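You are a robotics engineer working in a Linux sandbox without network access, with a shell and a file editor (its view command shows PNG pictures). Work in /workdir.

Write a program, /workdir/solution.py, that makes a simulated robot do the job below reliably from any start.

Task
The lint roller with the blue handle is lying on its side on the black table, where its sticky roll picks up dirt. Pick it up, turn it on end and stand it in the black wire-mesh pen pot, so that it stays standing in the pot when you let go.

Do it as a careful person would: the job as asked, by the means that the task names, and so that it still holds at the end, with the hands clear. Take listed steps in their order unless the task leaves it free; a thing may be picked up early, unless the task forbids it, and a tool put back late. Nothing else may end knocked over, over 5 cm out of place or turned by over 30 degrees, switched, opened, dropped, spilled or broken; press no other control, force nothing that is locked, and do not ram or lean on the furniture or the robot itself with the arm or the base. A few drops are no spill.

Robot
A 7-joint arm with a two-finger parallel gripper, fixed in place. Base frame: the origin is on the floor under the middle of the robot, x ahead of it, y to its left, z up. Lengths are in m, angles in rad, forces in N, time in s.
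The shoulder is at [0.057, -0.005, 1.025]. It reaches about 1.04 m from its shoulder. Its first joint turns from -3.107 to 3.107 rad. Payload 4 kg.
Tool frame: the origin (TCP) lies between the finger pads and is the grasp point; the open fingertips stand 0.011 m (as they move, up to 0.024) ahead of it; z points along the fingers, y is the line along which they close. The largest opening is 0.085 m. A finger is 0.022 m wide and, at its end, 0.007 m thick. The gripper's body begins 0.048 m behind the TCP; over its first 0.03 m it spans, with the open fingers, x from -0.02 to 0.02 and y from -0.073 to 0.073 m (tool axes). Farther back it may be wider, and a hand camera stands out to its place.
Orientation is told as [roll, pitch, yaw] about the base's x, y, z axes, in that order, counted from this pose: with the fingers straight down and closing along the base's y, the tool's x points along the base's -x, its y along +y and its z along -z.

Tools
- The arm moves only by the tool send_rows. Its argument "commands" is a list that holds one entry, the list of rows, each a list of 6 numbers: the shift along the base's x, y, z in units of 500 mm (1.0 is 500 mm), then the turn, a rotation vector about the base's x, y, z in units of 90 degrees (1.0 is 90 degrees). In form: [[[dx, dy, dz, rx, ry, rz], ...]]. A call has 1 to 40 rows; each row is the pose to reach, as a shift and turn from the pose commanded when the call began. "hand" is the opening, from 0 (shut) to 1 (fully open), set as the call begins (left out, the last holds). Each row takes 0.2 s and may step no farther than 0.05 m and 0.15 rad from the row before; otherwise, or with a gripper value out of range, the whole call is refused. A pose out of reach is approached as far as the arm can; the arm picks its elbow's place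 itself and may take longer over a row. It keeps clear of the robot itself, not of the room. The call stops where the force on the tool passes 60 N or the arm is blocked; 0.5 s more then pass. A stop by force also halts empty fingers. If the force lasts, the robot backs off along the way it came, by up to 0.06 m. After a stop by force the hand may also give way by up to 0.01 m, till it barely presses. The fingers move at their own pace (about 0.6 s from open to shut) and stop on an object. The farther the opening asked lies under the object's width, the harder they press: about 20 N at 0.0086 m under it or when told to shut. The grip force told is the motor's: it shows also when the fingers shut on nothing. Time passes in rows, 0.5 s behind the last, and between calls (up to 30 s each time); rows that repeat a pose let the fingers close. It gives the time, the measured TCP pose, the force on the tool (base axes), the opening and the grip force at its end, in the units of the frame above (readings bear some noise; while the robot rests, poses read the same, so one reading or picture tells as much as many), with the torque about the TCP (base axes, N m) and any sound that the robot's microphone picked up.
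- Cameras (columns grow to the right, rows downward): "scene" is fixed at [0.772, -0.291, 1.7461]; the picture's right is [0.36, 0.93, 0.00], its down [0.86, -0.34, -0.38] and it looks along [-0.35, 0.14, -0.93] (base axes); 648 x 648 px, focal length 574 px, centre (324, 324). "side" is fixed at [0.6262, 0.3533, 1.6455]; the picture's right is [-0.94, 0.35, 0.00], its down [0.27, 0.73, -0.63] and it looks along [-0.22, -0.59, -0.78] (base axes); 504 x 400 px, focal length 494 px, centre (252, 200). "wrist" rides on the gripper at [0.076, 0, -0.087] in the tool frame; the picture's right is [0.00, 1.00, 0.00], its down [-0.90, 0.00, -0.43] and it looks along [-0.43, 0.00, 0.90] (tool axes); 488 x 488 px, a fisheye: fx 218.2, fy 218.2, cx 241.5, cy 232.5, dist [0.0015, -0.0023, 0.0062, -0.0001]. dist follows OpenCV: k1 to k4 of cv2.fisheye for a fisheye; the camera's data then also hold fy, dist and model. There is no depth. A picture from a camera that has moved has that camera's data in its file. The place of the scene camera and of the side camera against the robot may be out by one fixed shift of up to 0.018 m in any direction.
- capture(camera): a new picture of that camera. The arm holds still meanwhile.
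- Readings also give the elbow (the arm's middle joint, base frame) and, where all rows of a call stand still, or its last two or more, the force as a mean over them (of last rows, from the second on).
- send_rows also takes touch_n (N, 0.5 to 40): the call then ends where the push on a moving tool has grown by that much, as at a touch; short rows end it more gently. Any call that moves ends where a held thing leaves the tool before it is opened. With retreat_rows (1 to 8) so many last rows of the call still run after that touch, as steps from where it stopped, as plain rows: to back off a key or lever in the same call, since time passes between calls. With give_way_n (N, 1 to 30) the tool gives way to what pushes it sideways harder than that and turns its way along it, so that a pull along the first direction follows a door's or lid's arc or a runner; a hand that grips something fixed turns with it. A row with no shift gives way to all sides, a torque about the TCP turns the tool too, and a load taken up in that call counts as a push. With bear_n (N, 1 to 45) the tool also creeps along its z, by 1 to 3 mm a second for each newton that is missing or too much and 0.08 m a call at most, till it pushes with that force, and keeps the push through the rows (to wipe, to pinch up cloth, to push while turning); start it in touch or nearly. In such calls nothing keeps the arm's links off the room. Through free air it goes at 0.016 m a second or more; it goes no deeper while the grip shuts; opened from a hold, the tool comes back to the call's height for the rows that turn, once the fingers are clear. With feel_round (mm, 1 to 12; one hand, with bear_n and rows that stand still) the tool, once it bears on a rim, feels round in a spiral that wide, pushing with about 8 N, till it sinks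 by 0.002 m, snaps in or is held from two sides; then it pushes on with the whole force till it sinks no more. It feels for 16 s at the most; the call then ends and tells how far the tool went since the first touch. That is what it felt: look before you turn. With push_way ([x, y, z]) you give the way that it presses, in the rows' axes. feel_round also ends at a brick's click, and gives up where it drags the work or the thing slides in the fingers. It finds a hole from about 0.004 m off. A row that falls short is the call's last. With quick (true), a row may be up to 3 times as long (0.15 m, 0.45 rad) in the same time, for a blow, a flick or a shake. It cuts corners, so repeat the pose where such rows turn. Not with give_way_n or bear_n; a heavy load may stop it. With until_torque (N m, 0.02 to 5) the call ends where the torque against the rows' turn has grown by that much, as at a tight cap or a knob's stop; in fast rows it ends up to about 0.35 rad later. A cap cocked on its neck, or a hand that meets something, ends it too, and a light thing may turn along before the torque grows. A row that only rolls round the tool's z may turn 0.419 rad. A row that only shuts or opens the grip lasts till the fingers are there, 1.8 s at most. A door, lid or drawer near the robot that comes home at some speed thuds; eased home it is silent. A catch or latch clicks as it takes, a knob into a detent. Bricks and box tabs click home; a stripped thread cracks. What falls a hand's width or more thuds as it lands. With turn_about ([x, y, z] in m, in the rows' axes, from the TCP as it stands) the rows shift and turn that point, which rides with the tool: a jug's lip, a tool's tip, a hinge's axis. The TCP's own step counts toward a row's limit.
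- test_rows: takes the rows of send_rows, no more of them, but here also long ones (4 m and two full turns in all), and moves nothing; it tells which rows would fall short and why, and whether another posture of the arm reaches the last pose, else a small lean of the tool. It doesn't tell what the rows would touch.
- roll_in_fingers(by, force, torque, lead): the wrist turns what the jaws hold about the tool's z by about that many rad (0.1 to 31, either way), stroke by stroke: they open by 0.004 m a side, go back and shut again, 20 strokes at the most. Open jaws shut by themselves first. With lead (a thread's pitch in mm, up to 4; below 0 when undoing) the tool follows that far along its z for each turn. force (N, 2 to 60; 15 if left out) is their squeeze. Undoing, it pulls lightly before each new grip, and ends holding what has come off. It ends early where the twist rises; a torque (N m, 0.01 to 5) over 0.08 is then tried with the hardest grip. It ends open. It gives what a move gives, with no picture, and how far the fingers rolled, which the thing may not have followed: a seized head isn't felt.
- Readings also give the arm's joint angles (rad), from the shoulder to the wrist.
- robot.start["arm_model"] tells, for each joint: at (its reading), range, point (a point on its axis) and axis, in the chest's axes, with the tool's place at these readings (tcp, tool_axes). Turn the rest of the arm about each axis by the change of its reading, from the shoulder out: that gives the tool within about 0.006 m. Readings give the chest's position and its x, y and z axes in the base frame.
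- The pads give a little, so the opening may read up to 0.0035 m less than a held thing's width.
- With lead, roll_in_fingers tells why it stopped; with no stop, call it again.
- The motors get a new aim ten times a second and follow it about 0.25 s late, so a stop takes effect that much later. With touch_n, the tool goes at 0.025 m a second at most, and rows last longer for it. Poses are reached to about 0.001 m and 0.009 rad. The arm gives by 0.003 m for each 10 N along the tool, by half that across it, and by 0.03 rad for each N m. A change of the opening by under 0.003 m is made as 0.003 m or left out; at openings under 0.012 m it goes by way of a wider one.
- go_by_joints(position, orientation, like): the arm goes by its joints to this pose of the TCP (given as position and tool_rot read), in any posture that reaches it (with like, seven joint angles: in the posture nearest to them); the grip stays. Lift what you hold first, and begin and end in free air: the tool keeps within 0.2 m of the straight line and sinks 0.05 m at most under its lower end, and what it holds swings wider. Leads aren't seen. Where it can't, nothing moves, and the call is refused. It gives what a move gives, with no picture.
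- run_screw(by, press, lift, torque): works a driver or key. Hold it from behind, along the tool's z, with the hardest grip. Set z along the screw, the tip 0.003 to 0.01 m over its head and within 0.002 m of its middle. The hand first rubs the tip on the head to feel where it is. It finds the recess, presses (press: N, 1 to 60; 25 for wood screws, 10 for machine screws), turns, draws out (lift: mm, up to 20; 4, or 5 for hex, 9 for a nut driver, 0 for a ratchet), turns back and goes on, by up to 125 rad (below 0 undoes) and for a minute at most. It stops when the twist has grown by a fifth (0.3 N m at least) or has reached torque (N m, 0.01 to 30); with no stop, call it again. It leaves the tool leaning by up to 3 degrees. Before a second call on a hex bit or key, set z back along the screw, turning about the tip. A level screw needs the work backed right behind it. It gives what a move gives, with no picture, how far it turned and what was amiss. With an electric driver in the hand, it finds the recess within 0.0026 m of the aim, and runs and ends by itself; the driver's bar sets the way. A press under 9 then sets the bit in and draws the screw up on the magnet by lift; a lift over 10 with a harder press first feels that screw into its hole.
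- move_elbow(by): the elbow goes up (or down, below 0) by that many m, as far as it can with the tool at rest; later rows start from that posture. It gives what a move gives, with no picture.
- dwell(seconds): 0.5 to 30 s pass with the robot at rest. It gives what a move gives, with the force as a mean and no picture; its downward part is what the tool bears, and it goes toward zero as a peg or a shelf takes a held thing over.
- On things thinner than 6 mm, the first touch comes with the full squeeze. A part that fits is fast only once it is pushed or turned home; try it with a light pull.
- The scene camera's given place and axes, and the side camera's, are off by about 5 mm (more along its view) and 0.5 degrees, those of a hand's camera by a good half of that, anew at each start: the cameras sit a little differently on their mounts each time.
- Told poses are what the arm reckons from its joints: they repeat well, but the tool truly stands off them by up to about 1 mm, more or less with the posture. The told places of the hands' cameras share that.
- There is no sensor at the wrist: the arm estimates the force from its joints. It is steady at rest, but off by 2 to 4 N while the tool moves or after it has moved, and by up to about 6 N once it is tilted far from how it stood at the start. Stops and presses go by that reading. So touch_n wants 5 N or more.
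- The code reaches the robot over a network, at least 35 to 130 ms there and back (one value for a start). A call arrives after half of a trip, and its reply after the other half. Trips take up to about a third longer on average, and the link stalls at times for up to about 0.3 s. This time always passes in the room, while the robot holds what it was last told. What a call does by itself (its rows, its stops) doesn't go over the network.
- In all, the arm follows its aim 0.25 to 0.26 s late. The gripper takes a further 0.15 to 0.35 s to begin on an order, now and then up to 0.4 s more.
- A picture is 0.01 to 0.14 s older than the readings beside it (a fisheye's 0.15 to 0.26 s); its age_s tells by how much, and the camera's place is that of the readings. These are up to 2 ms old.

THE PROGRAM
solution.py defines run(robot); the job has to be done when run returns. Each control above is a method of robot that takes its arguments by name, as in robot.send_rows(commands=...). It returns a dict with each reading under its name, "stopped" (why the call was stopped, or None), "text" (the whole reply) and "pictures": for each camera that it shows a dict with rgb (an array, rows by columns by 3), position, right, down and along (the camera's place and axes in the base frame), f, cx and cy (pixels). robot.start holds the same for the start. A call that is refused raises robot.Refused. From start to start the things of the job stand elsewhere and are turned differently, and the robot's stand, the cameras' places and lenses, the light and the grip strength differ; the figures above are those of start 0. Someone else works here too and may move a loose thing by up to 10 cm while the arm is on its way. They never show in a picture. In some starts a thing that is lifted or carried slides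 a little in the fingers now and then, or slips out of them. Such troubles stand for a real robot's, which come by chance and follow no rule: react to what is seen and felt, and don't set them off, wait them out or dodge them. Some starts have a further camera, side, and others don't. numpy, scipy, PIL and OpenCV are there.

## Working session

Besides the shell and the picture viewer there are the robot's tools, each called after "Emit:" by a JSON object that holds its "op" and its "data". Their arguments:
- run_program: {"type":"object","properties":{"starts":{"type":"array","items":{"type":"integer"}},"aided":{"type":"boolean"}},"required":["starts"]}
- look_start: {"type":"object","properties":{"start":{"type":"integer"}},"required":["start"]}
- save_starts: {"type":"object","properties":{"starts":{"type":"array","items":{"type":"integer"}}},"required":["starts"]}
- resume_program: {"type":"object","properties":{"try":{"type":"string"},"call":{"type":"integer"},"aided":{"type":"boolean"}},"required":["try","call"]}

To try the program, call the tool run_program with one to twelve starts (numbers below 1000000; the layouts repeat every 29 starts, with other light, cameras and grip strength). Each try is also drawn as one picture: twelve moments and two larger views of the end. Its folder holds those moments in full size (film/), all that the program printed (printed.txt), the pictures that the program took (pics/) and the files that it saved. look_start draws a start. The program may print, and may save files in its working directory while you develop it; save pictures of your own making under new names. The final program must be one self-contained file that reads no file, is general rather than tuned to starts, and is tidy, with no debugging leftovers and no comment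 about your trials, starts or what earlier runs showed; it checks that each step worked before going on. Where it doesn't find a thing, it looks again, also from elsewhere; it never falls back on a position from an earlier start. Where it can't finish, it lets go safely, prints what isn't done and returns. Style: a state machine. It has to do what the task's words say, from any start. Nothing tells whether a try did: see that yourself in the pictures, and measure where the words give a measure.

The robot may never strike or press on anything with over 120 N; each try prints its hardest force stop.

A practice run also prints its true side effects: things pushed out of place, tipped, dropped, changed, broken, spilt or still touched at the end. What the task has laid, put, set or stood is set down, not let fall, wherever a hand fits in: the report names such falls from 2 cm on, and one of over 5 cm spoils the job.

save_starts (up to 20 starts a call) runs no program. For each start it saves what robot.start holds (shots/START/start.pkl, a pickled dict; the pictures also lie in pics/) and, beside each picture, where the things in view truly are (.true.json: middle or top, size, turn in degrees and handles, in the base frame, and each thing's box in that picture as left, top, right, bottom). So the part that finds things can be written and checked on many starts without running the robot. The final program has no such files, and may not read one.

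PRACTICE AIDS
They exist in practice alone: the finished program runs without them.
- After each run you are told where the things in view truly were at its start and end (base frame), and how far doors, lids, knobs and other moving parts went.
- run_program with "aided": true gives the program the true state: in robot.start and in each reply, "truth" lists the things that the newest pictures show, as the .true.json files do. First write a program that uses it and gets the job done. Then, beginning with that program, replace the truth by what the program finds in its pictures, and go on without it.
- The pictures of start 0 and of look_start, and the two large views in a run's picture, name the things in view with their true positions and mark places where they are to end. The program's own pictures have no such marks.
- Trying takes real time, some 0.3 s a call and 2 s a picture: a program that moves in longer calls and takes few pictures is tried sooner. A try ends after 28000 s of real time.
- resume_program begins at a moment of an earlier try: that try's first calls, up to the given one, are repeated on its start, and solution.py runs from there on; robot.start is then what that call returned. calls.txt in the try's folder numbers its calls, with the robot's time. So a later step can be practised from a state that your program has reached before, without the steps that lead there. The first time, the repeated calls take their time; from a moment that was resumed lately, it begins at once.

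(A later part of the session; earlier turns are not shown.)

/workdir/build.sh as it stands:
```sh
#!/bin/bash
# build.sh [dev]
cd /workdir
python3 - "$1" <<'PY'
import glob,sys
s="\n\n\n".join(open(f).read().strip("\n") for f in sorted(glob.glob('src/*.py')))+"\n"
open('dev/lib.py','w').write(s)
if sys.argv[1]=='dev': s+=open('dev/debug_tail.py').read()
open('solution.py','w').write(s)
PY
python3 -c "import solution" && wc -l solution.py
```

Emit:
{"op": "run_program", "data": {"starts": [1,4,9,14,17,18], "aided": true}}

```text
start 1: the program ran to its end; ended at 114 s after 71 calls; force stops 0; side effects: none; picture: runs/019_start1/film.png
truly, at the start (base frame, m): lint roller middle [-0.041, -0.753, 0.786], turned -167.0 degrees; pen pot middle [0.201, -0.471, 0.809], turned -50.0 degrees
truly, at the end (base frame, m): lint roller middle [0.204, -0.471, 0.872], turned 161.0 degrees; pen pot middle [0.201, -0.471, 0.809], turned -50.0 degrees; sticky roll middle [0.204, -0.471, 0.818], turned to 4.1 degrees (shut 0.0, open 360.0); wave transfer middle [0.195, -0.615, 0.76], its own corners [[0.249, -0.57, 0.76], [0.15, -0.561, 0.76], [0.141, -0.66, 0.76], [0.24, -0.669, 0.76]], 100% lying open; flower transfer middle [0.32, -0.62, 0.76], its own corners [[0.364, -0.565, 0.76], [0.265, -0.576, 0.76], [0.276, -0.675, 0.76], [0.375, -0.664, 0.76]], 100% lying open; blank fabric patch middle [0.265, -0.735, 0.761], its own corners [[0.307, -0.692, 0.761], [0.217, -0.698, 0.761], [0.223, -0.778, 0.761], [0.313, -0.772, 0.761]], 100% lying open
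truly, parts that move: sticky roll turns from 0 (shut) to 360 (open) degrees: 0.1 at the start, 0.1 to 4.2 on the way, 4.1 at the end
EVENT slide 0.063 pivot -0.07 True
Done: the lint roller stands in the pen pot.
surv appr insp insp take lift upen set_ reco surv appr insp take lift upen carr alig alig lowe seat rele veri t 114.4

start 4: the program ran to its end; ended at 134 s after 73 calls; force stops 0; side effects: none; picture: runs/019_start4/film.png
truly, at the start (base frame, m): lint roller middle [0.82, 0.087, 0.786], turned 104.0 degrees; pen pot middle [0.639, -0.111, 0.809], turned 13.0 degrees
truly, at the end (base frame, m): lint roller middle [0.638, -0.111, 0.872], turned 98.0 degrees; pen pot middle [0.639, -0.111, 0.809], turned 13.0 degrees; sticky roll middle [0.638, -0.111, 0.818], turned to -4.3 degrees (shut 0.0, open 360.0); wave transfer middle [0.765, 0.145, 0.76], its own corners [[0.72, 0.199, 0.76], [0.711, 0.099, 0.76], [0.81, 0.091, 0.76], [0.819, 0.19, 0.76]], 100% lying open; flower transfer middle [0.77, 0.27, 0.76], its own corners [[0.715, 0.314, 0.76], [0.726, 0.215, 0.76], [0.825, 0.225, 0.76], [0.815, 0.325, 0.76]], 100% lying open; blank fabric patch middle [0.885, 0.215, 0.761], its own corners [[0.842, 0.257, 0.761], [0.848, 0.167, 0.761], [0.928, 0.173, 0.761], [0.922, 0.262, 0.761]], 100% lying open
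truly, parts that move: sticky roll turns from 0 (shut) to 360 (open) degrees: 0 at the start, -4.3 to 0 on the way, -4.3 at the end
EVENT slide 0.063 pivot -0.32 True
Done: the lint roller stands in the pen pot.
surv appr insp insp appr insp take lift upen set_ reco surv appr insp take lift upen carr alig alig lowe seat rele veri t 133.9

start 9: the program ran to its end; ended at 137 s after 74 calls; force stops 0; side effects: none; picture: runs/019_start9/film.png
truly, at the start (base frame, m): lint roller middle [0.755, -0.216, 0.786], turned 28.0 degrees; pen pot middle [0.543, -0.083, 0.809], turned -129.0 degrees
truly, at the end (base frame, m): lint roller middle [0.539, -0.079, 0.872], turned -18.0 degrees; pen pot middle [0.543, -0.083, 0.809], turned -129.0 degrees; sticky roll middle [0.539, -0.079, 0.818], turned to 8.0 degrees (shut 0.0, open 360.0)
truly, parts that move: sticky roll turns from 0 (shut) to 360 (open) degrees: 0 at the start, 0 to 8 on the way, 8 at the end
EVENT slide 0.066 pivot -0.30 True
Done: the lint roller stands in the pen pot.
surv appr insp insp appr insp take lift upen set_ reco surv appr insp take lift upen carr alig lowe seat rele veri t 136.8

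start 14: the program ran to its end; ended at 124 s after 73 calls; force stops 0; side effects: none; picture: runs/019_start14/film.png
truly, at the start (base frame, m): lint roller middle [0.762, -0.159, 0.786], turned 24.0 degrees; pen pot middle [0.449, -0.119, 0.809], turned 127.0 degrees
truly, at the end (base frame, m): lint roller middle [0.449, -0.121, 0.872], turned -135.0 degrees; pen pot middle [0.449, -0.119, 0.809], turned 127.0 degrees; sticky roll middle [0.449, -0.121, 0.818], turned to 6.4 degrees (shut 0.0, open 360.0); wave transfer middle [0.715, 0.195, 0.76], its own corners [[0.67, 0.249, 0.76], [0.661, 0.149, 0.76], [0.76, 0.141, 0.76], [0.769, 0.24, 0.76]], 100% lying open
truly, parts that move: sticky roll turns from 0 (shut) to 360 (open) degrees: 0 at the start, 0 to 6.8 on the way, 6.4 at the end
EVENT slide 0.063 pivot -0.14 True
Done: the lint roller stands in the pen pot.
surv appr insp insp take lift upen set_ reco surv appr insp take lift upen carr alig lowe seat rele veri t 124.2

start 17: the program ran to its end; ended at 132 s after 66 calls; force stops 0; side effects: none; picture: runs/019_start17/film.png
truly, at the start (base frame, m): lint roller middle [0.687, -0.063, 0.786], turned -92.0 degrees; pen pot middle [0.478, -0.008, 0.809], turned 115.0 degrees
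truly, at the end (base frame, m): lint roller middle [0.478, -0.006, 0.872], turned -122.0 degrees; pen pot middle [0.478, -0.008, 0.809], turned 115.0 degrees; sticky roll middle [0.478, -0.006, 0.818], turned to 1.4 degrees (shut 0.0, open 360.0)
truly, parts that move: sticky roll turns from 0 (shut) to 360 (open) degrees: 0 at the start, 0 to 1.4 on the way, 1.4 at the end
EVENT slide 0.069 pivot 0.35 True
Done: the lint roller stands in the pen pot.
surv appr insp insp take lift upen set_ reco surv appr insp take lift upen carr alig lowe seat rele veri t 131.5

start 18: the program ran to its end; ended at 123 s after 78 calls; force stops 0; side effects: none; picture: runs/019_start18/film.png
truly, at the start (base frame, m): lint roller middle [0.765, -0.158, 0.786], turned 73.0 degrees; pen pot middle [0.508, -0.029, 0.809], turned -173.0 degrees
truly, at the end (base frame, m): lint roller middle [0.509, -0.028, 0.872], turned -114.0 degrees; pen pot middle [0.508, -0.029, 0.809], turned -173.0 degrees; sticky roll middle [0.509, -0.028, 0.818], turned to -2.1 degrees (shut 0.0, open 360.0); wave transfer middle [0.815, 0.195, 0.76], its own corners [[0.77, 0.249, 0.76], [0.761, 0.149, 0.76], [0.86, 0.141, 0.76], [0.869, 0.24, 0.76]], 100% lying open
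truly, parts that move: sticky roll turns from 0 (shut) to 360 (open) degrees: 0 at the start, -2.1 to 0 on the way, -2.1 at the end
EVENT slide 0.058 pivot -0.21 True
Done: the lint roller stands in the pen pot.
surv appr insp insp appr insp take lift upen set_ reco surv appr insp appr insp take lift upen carr alig alig lowe seat rele veri t 122.6
```

```bash
cd /workdir; for s in 4 17; do grep -B4 -A12 '^SET_DOWN' runs/019_start$s/trace.txt | sed 's/ q \[[^]]*\]//' | cut -c1-170 | head -14; done; ./build.sh dev
```

```text
   #27 send_rows 16 {} t 59.8 p [0.745 0.003 0.972] F [-1.8, 0.5, 0.8] w 0.0416 0.1  
   #28 send_rows 5 {'hand': 0.0} t 62.0 p [0.746 0.003 0.971] F [-3.3, 0.7, 1.2] w 0.0237 22.8  
   #29 send_rows 13 {} t 65.4 p [0.747 0.002 1.032] F [-1.4, -3.1, 0.0] w 0.0237 23.3  
      find_held_roller station -104.8 lean 17.8 side 0.5 off -12.1 ERRfoot [-1.4  1.2 -0.7] ax 0.5
SET_DOWN 
   #32 send_rows 13 {} t 69.2 p [0.745 0.002 1.038] F [-2.5, -0.3, 0.7] w 0.0237 22.6  
   #33 send_rows 20 {'touch_n': 6} t 73.8 p [0.745 0.002 1.003] F [-2.6, -0.2, 0.4] w 0.0237 22.9  
   #34 send_rows 20 {'touch_n': 6} t 78.6 p [0.746 0.002 0.972] F [-3.3, -0.1, 4.3] w 0.0237 22.7 stopped in row 20: the force on the tool changed by as much as was asked
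   #35 send_rows 5 {'hand': 0.49411764705882355} t 80.6 p [0.746 0.002 0.972] F [-3.4, -0.1, 4.1] w 0.0424 0.1  
RECOVER 
   #36 send_rows 5 {'hand': 0.49411764705882355} t 82.2 p [0.746 0.002 0.972] F [-3.4, -0.1, 4.1] w 0.0424 0.0  
   #37 send_rows 6 {} t 84.0 p [0.721 0.032 0.984] F [-0.9, -1.3, -0.3] w 0.0424 0.2  
   #38 send_rows 7 {} t 86.0 p [0.721 0.031 1.07 ] F [-3.0, -0.7, 1.7] w 0.0424 0.1  
   #39 dwell  {} t 88.1 p [0.721 0.031 1.07 ] F [-3.1, -0.7, 1.7] w 0.0424 0.0  
   #23 send_rows 17 {} t 60.1 p [ 0.63  -0.026  0.97 ] F [0.3, -0.3, -1.3] w 0.0425 0.0  
   #24 send_rows 5 {'hand': 0.0} t 62.1 p [ 0.63  -0.026  0.97 ] F [-0.1, -0.1, -0.8] w 0.0257 36.8  
   #25 send_rows 14 {} t 65.5 p [ 0.63  -0.027  1.024] F [-0.3, 0.0, -3.3] w 0.0257 37.2  
      find_held_roller station -101.5 lean 54.2 side -0.7 off -4.2 ERRfoot [ 0.5 -0.   0.6] ax 0.7
SET_DOWN 
   #28 send_rows 13 {} t 69.4 p [ 0.631 -0.027  1.036] F [-0.2, -1.5, -2.1] w 0.0257 37.0  
   #29 send_rows 20 {'touch_n': 6} t 74.0 p [ 0.631 -0.027  1.   ] F [-0.9, -0.7, 0.5] w 0.0257 37.5  
   #30 send_rows 20 {'touch_n': 6} t 78.9 p [ 0.631 -0.027  0.97 ] F [0.7, -1.6, 0.4] w 0.0257 36.4 stopped in row 20: the force on the tool changed by as much as was ask
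   #31 send_rows 5 {'hand': 0.49411764705882355} t 80.9 p [ 0.631 -0.027  0.97 ] F [0.5, -1.7, 0.2] w 0.0425 0.1  
RECOVER 
   #32 send_rows 5 {'hand': 0.49411764705882355} t 82.5 p [ 0.631 -0.027  0.97 ] F [0.5, -1.7, 0.2] w 0.0425 0.0  
   #33 send_rows 6 {} t 84.3 p [ 0.627 -0.05   1.002] F [-0.3, -0.8, -0.7] w 0.0425 0.0  
   #34 send_rows 6 {} t 86.2 p [ 0.627 -0.051  1.069] F [0.0, -0.6, -1.8] w 0.0425 0.1  
   #35 dwell  {} t 88.3 p [ 0.627 -0.051  1.07 ] F [0.0, -0.8, -1.5] w 0.0425 0.1  
1493 solution.py
```

Emit:
{"op": "run_program", "data": {"starts": [252,263,255,253,203,219,264,265,266,267,268,269]}}

```text
start 252: the program ran to its end; ended at 91 s after 61 calls; force stops 0; side effects: none; picture: runs/020_start252/film.png
truly, at the start (base frame, m): lint roller middle [0.859, -0.053, 0.786], turned 131.0 degrees; pen pot middle [0.681, -0.099, 0.809], turned 130.0 degrees
truly, at the end (base frame, m): lint roller middle [0.681, -0.1, 0.872], turned -140.0 degrees; pen pot middle [0.681, -0.099, 0.809], turned 130.0 degrees; sticky roll middle [0.681, -0.1, 0.818], turned to 205.3 degrees (shut 0.0, open 360.0); wave transfer middle [0.815, 0.197, 0.76], its own corners [[0.769, 0.25, 0.76], [0.762, 0.15, 0.76], [0.861, 0.143, 0.76], [0.868, 0.243, 0.76]], 100% lying open
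truly, parts that move: sticky roll turns from 0 (shut) to 360 (open) degrees: 0 at the start, -0.9 to 208.6 on the way, 205.3 at the end
Done: the lint roller stands in the pen pot.
surv appr insp insp appr insp take rela reco surv appr insp take lift upen carr alig alig lowe seat rele veri t 90.8

start 263: the program ran to its end; ended at 164 s after 99 calls; force stops 0; side effects: none; picture: runs/020_start263/film.png
truly, at the start (base frame, m): lint roller middle [0.796, -0.168, 0.786], turned 126.0 degrees; pen pot middle [0.614, 0.098, 0.809], turned -71.0 degrees
truly, at the end (base frame, m): lint roller middle [0.613, 0.102, 0.872], turned 124.0 degrees; pen pot middle [0.615, 0.099, 0.809], turned -70.0 degrees; sticky roll middle [0.613, 0.102, 0.818], turned to 12.5 degrees (shut 0.0, open 360.0); wave transfer middle [0.765, 0.145, 0.76], its own corners [[0.72, 0.199, 0.76], [0.711, 0.099, 0.76], [0.81, 0.091, 0.76], [0.819, 0.19, 0.76]], 100% lying open; flower transfer middle [0.77, 0.27, 0.76], its own corners [[0.715, 0.314, 0.76], [0.726, 0.215, 0.76], [0.825, 0.225, 0.76], [0.815, 0.325, 0.76]], 100% lying open; blank fabric patch middle [0.885, 0.215, 0.761], its own corners [[0.842, 0.257, 0.761], [0.848, 0.167, 0.761], [0.928, 0.173, 0.761], [0.922, 0.262, 0.761]], 100% lying open
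truly, parts that move: sticky roll turns from 0 (shut) to 360 (open) degrees: 0 at the start, -10.1 to 14.6 on the way, 12.5 at the end
Done: the lint roller stands in the pen pot.
surv appr insp insp appr insp take rela appr insp take lift upen reco surv appr insp take rela appr insp take lift upen carr alig alig lowe seat rele veri t 163.6

start 255: the program ran to its end; ended at 174 s after 110 calls; force stops 0; side effects: none; picture: runs/020_start255/film.png
truly, at the start (base frame, m): lint roller middle [0.774, -0.059, 0.786], turned 18.0 degrees; pen pot middle [0.702, 0.212, 0.809], turned 95.0 degrees
truly, at the end (base frame, m): lint roller middle [0.702, 0.212, 0.872], turned -122.0 degrees; pen pot middle [0.702, 0.212, 0.809], turned 95.0 degrees; sticky roll middle [0.702, 0.212, 0.818], turned to -14.3 degrees (shut 0.0, open 360.0); wave transfer middle [0.815, 0.195, 0.76], its own corners [[0.77, 0.249, 0.76], [0.761, 0.149, 0.76], [0.86, 0.141, 0.76], [0.869, 0.24, 0.76]], 100% lying open; flower transfer middle [0.82, 0.32, 0.76], its own corners [[0.765, 0.364, 0.76], [0.776, 0.265, 0.76], [0.875, 0.275, 0.76], [0.865, 0.375, 0.76]], 100% lying open; blank fabric patch middle [0.935, 0.265, 0.761], its own corners [[0.892, 0.307, 0.761], [0.898, 0.217, 0.761], [0.978, 0.223, 0.761], [0.972, 0.312, 0.761]], 100% lying open; blank photo plate middle [0.85, 0.47, 0.761], turned -87.0 degrees
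truly, parts that move: sticky roll turns from 0 (shut) to 360 (open) degrees: 0 at the start, -16.3 to 0.3 on the way, -14.3 at the end
Done: the lint roller stands in the pen pot.
surv appr insp insp take lift upen reco surv appr insp appr insp take lift upen reco surv sear surv appr insp appr insp take rela appr insp take lift upen carr alig alig lowe seat rele veri t 173.7

start 253: the program ran to its end; ended at 122 s after 78 calls; force stops 0; side effects: none; picture: runs/020_start253/film.png
truly, at the start (base frame, m): lint roller middle [0.733, -0.159, 0.786], turned 145.0 degrees; pen pot middle [0.483, -0.066, 0.809], turned -92.0 degrees
truly, at the end (base frame, m): lint roller middle [0.483, -0.066, 0.872], turned 33.0 degrees; pen pot middle [0.483, -0.066, 0.809], turned -92.0 degrees; sticky roll middle [0.483, -0.066, 0.818], turned to -9.2 degrees (shut 0.0, open 360.0)
truly, parts that move: sticky roll turns from 0 (shut) to 360 (open) degrees: 0 at the start, -9.2 to 1.1 on the way, -9.2 at the end
Done: the lint roller stands in the pen pot.
surv appr insp insp appr insp take rela appr insp take lift upen reco surv appr insp take lift upen carr alig lowe seat rele veri t 121.8

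start 203: the program ran to its end; ended at 99 s after 57 calls; force stops 0; side effects: none; picture: runs/020_start203/film.png
truly, at the start (base frame, m): lint roller middle [0.753, -0.159, 0.786], turned 52.0 degrees; pen pot middle [0.446, -0.014, 0.809], turned -127.0 degrees
truly, at the end (base frame, m): lint roller middle [0.445, -0.017, 0.872], turned 32.0 degrees; pen pot middle [0.446, -0.014, 0.809], turned -127.0 degrees; sticky roll middle [0.445, -0.017, 0.818], turned to -27.3 degrees (shut 0.0, open 360.0); wave transfer middle [0.765, 0.145, 0.76], its own corners [[0.72, 0.199, 0.76], [0.711, 0.099, 0.76], [0.81, 0.091, 0.76], [0.819, 0.19, 0.76]], 100% lying open; flower transfer middle [0.77, 0.27, 0.76], its own corners [[0.715, 0.314, 0.76], [0.726, 0.215, 0.76], [0.825, 0.225, 0.76], [0.815, 0.325, 0.76]], 100% lying open
truly, parts that move: sticky roll turns from 0 (shut) to 360 (open) degrees: 0 at the start, -27.3 to 0.5 on the way, -27.3 at the end
Done: the lint roller stands in the pen pot.
surv appr insp insp take lift upen reco surv appr insp take lift upen carr alig alig lowe seat rele veri t 98.5

start 219: the program ran to its end; ended at 161 s after 103 calls; force stops 0; side effects: none; picture: runs/020_start219/film.png
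truly, at the start (base frame, m): lint roller middle [0.776, 0.04, 0.786], turned 179.0 degrees; pen pot middle [0.605, 0.188, 0.809], turned 174.0 degrees
truly, at the end (base frame, m): lint roller middle [0.605, 0.19, 0.872], turned -53.0 degrees; pen pot middle [0.605, 0.188, 0.809], turned 174.0 degrees; sticky roll middle [0.605, 0.19, 0.818], turned to 24.8 degrees (shut 0.0, open 360.0); wave transfer middle [0.765, 0.195, 0.76], its own corners [[0.72, 0.249, 0.76], [0.711, 0.15, 0.76], [0.81, 0.141, 0.76], [0.819, 0.24, 0.76]], 100% lying open; flower transfer middle [0.77, 0.32, 0.76], its own corners [[0.715, 0.364, 0.76], [0.726, 0.265, 0.76], [0.825, 0.276, 0.76], [0.814, 0.375, 0.76]], 100% lying open; blank fabric patch middle [0.885, 0.265, 0.761], its own corners [[0.842, 0.307, 0.761], [0.848, 0.217, 0.761], [0.928, 0.223, 0.761], [0.922, 0.313, 0.761]], 100% lying open
truly, parts that move: sticky roll turns from 0 (shut) to 360 (open) degrees: 0 at the start, -6.9 to 27.6 on the way, 24.8 at the end
Done: the lint roller stands in the pen pot.
surv appr insp insp take rela reco surv appr insp take lift upen reco surv appr insp take lift reco surv appr insp take lift upen carr alig alig lowe seat rele veri t 160.4

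start 264: the program ran to its end; ended at 121 s after 79 calls; force stops 0; side effects: none; picture: runs/020_start264/film.png
truly, at the start (base frame, m): lint roller middle [0.718, 0.111, 0.786], turned 116.0 degrees; pen pot middle [0.299, 0.227, 0.809], turned -106.0 degrees; sticky roll middle [0.694, 0.159, 0.786], turned to 0.0 degrees (shut 0.0, open 360.0); wave transfer middle [0.565, 0.345, 0.76], its own corners [[0.52, 0.399, 0.76], [0.511, 0.299, 0.76], [0.611, 0.291, 0.76], [0.619, 0.39, 0.76]], 100% lying open; flower transfer middle [0.57, 0.47, 0.76], its own corners [[0.515, 0.514, 0.76], [0.526, 0.415, 0.76], [0.625, 0.425, 0.76], [0.615, 0.525, 0.76]], 100% lying open; blank fabric patch middle [0.685, 0.415, 0.761], its own corners [[0.642, 0.457, 0.761], [0.648, 0.367, 0.761], [0.728, 0.373, 0.761], [0.722, 0.463, 0.761]], 100% lying open
truly, at the end (base frame, m): lint roller middle [0.288, 0.228, 0.872], turned 29.0 degrees; pen pot middle [0.289, 0.229, 0.809], turned -108.0 degrees; sticky roll middle [0.288, 0.228, 0.818], turned to -173.2 degrees (shut 0.0, open 360.0); wave transfer middle [0.565, 0.345, 0.76], its own corners [[0.52, 0.399, 0.76], [0.511, 0.299, 0.76], [0.611, 0.291, 0.76], [0.619, 0.39, 0.76]], 100% lying open
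truly, parts that move: sticky roll turns from 0 (shut) to 360 (open) degrees: 0 at the start, -173.2 to 0 on the way, -173.2 at the end
Done: the lint roller stands in the pen pot.
surv appr insp insp take rela appr insp appr insp take lift upen reco surv appr insp take lift upen carr alig alig lowe seat rele veri t 120.9

start 265: the program ran to its end; ended at 74 s after 39 calls; force stops 0; side effects: none; picture: runs/020_start265/film.png
truly, at the start (base frame, m): lint roller middle [0.82, 0.087, 0.786], turned 104.0 degrees; pen pot middle [0.639, -0.111, 0.809], turned 13.0 degrees
truly, at the end (base frame, m): lint roller middle [0.638, -0.113, 0.872], turned 100.0 degrees; pen pot middle [0.639, -0.111, 0.809], turned 13.0 degrees; sticky roll middle [0.638, -0.113, 0.818], turned to -0.9 degrees (shut 0.0, open 360.0); wave transfer middle [0.765, 0.145, 0.76], its own corners [[0.719, 0.199, 0.76], [0.711, 0.099, 0.76], [0.811, 0.091, 0.76], [0.819, 0.191, 0.76]], 100% lying open; flower transfer middle [0.77, 0.27, 0.76], its own corners [[0.715, 0.314, 0.76], [0.726, 0.215, 0.76], [0.825, 0.226, 0.76], [0.814, 0.325, 0.76]], 100% lying open
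truly, parts that move: sticky roll turns from 0 (shut) to 360 (open) degrees: 0 at the start, -0.9 to 0 on the way, -0.9 at the end
Done: the lint roller stands in the pen pot.
surv appr insp insp take lift upen carr alig alig lowe seat rele veri t 73.9

start 266: the program ran to its end; ended at 105 s after 56 calls; force stops 0; side effects: wave transfer was pushed out of place; picture: runs/020_start266/film.png
truly, at the start (base frame, m): lint roller middle [0.894, 0.125, 0.786], turned -137.0 degrees; pen pot middle [0.641, -0.075, 0.809], turned -109.0 degrees; wave transfer middle [0.815, 0.195, 0.76], its own corners [[0.77, 0.249, 0.76], [0.761, 0.149, 0.76], [0.86, 0.141, 0.76], [0.869, 0.24, 0.76]], 100% lying open; sticky roll middle [0.855, 0.088, 0.786], turned to 0.0 degrees (shut 0.0, open 360.0)
truly, at the end (base frame, m): lint roller middle [0.641, -0.077, 0.872], turned 97.0 degrees; pen pot middle [0.641, -0.075, 0.809], turned -109.0 degrees; sticky roll middle [0.641, -0.077, 0.818], turned to 75.4 degrees (shut 0.0, open 360.0); wave transfer middle [0.849, 0.147, 0.76], its own corners [[0.918, 0.162, 0.76], [0.834, 0.217, 0.76], [0.78, 0.133, 0.76], [0.863, 0.078, 0.76]], 100% lying open; flower transfer middle [0.821, 0.322, 0.76], its own corners [[0.766, 0.367, 0.76], [0.776, 0.268, 0.76], [0.876, 0.278, 0.76], [0.866, 0.377, 0.76]], 100% lying open
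truly, parts that move: sticky roll turns from 0 (shut) to 360 (open) degrees: 0 at the start, 0 to 155.9 on the way, 75.4 at the end
Done: the lint roller stands in the pen pot.
surv appr insp insp take rela appr insp take lift upen carr alig lowe seat rele veri t 104.7

start 267: the program ran to its end; ended at 72 s after 40 calls; force stops 0; side effects: none; picture: runs/020_start267/film.png
truly, at the start (base frame, m): lint roller middle [0.765, 0.021, 0.786], turned 74.0 degrees; pen pot middle [0.592, -0.138, 0.809], turned 115.0 degrees
truly, at the end (base frame, m): lint roller middle [0.592, -0.136, 0.872], turned -107.0 degrees; pen pot middle [0.592, -0.138, 0.809], turned 115.0 degrees; sticky roll middle [0.592, -0.136, 0.818], turned to -0.2 degrees (shut 0.0, open 360.0); wave transfer middle [0.715, 0.145, 0.76], its own corners [[0.67, 0.199, 0.76], [0.661, 0.099, 0.76], [0.76, 0.091, 0.76], [0.769, 0.19, 0.76]], 100% lying open; flower transfer middle [0.72, 0.27, 0.76], its own corners [[0.665, 0.314, 0.76], [0.676, 0.215, 0.76], [0.775, 0.225, 0.76], [0.765, 0.325, 0.76]], 100% lying open
truly, parts that move: sticky roll turns from 0 (shut) to 360 (open) degrees: 0 at the start, -0.3 to 0 on the way, -0.2 at the end
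Done: the lint roller stands in the pen pot.
surv appr insp insp appr insp take lift upen carr alig lowe seat rele veri t 71.8

start 268: the program ran to its end; ended at 95 s after 60 calls; force stops 0; side effects: none; picture: runs/020_start268/film.png
truly, at the start (base frame, m): lint roller middle [0.865, -0.084, 0.786], turned 91.0 degrees; pen pot middle [0.475, -0.084, 0.809], turned -131.0 degrees
truly, at the end (base frame, m): lint roller middle [0.475, -0.083, 0.872], turned 64.0 degrees; pen pot middle [0.475, -0.084, 0.809], turned -131.0 degrees; sticky roll middle [0.475, -0.083, 0.818], turned to -8.6 degrees (shut 0.0, open 360.0); wave transfer middle [0.765, 0.145, 0.76], its own corners [[0.72, 0.199, 0.76], [0.711, 0.1, 0.76], [0.81, 0.091, 0.76], [0.819, 0.19, 0.76]], 100% lying open
truly, parts that move: sticky roll turns from 0 (shut) to 360 (open) degrees: 0 at the start, -8.6 to 0 on the way, -8.6 at the end
Done: the lint roller stands in the pen pot.
surv appr insp insp appr insp take rela appr insp take lift upen carr alig alig lowe seat rele veri t 95.2

start 269: the program ran to its end; ended at 316 s after 215 calls; force stops 0; side effects: none; picture: runs/020_start269/film.png
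truly, at the start (base frame, m): lint roller middle [0.865, -0.066, 0.786], turned -103.0 degrees; pen pot middle [0.65, -0.174, 0.809], turned -115.0 degrees
truly, at the end (base frame, m): lint roller middle [0.649, -0.177, 0.872], turned 52.0 degrees; pen pot middle [0.65, -0.174, 0.809], turned -115.0 degrees; sticky roll middle [0.649, -0.177, 0.818], turned to 5.1 degrees (shut 0.0, open 360.0); wave transfer middle [0.815, 0.145, 0.76], its own corners [[0.77, 0.199, 0.76], [0.761, 0.099, 0.76], [0.86, 0.091, 0.76], [0.869, 0.19, 0.76]], 100% lying open
truly, parts that move: sticky roll turns from 0 (shut) to 360 (open) degrees: 0 at the start, -123.5 to 37.8 on the way, 5.1 at the end
Done: the lint roller stands in the pen pot.
surv appr insp insp take rela reco surv appr insp take rela appr insp take lift upen reco surv appr insp take lift upen reco surv appr insp take rela appr insp take lift reco surv appr insp take lift upen reco surv appr insp take lift reco surv appr insp take lift reco surv appr insp take lift upen carr alig alig lowe seat rele veri t 316.3
```

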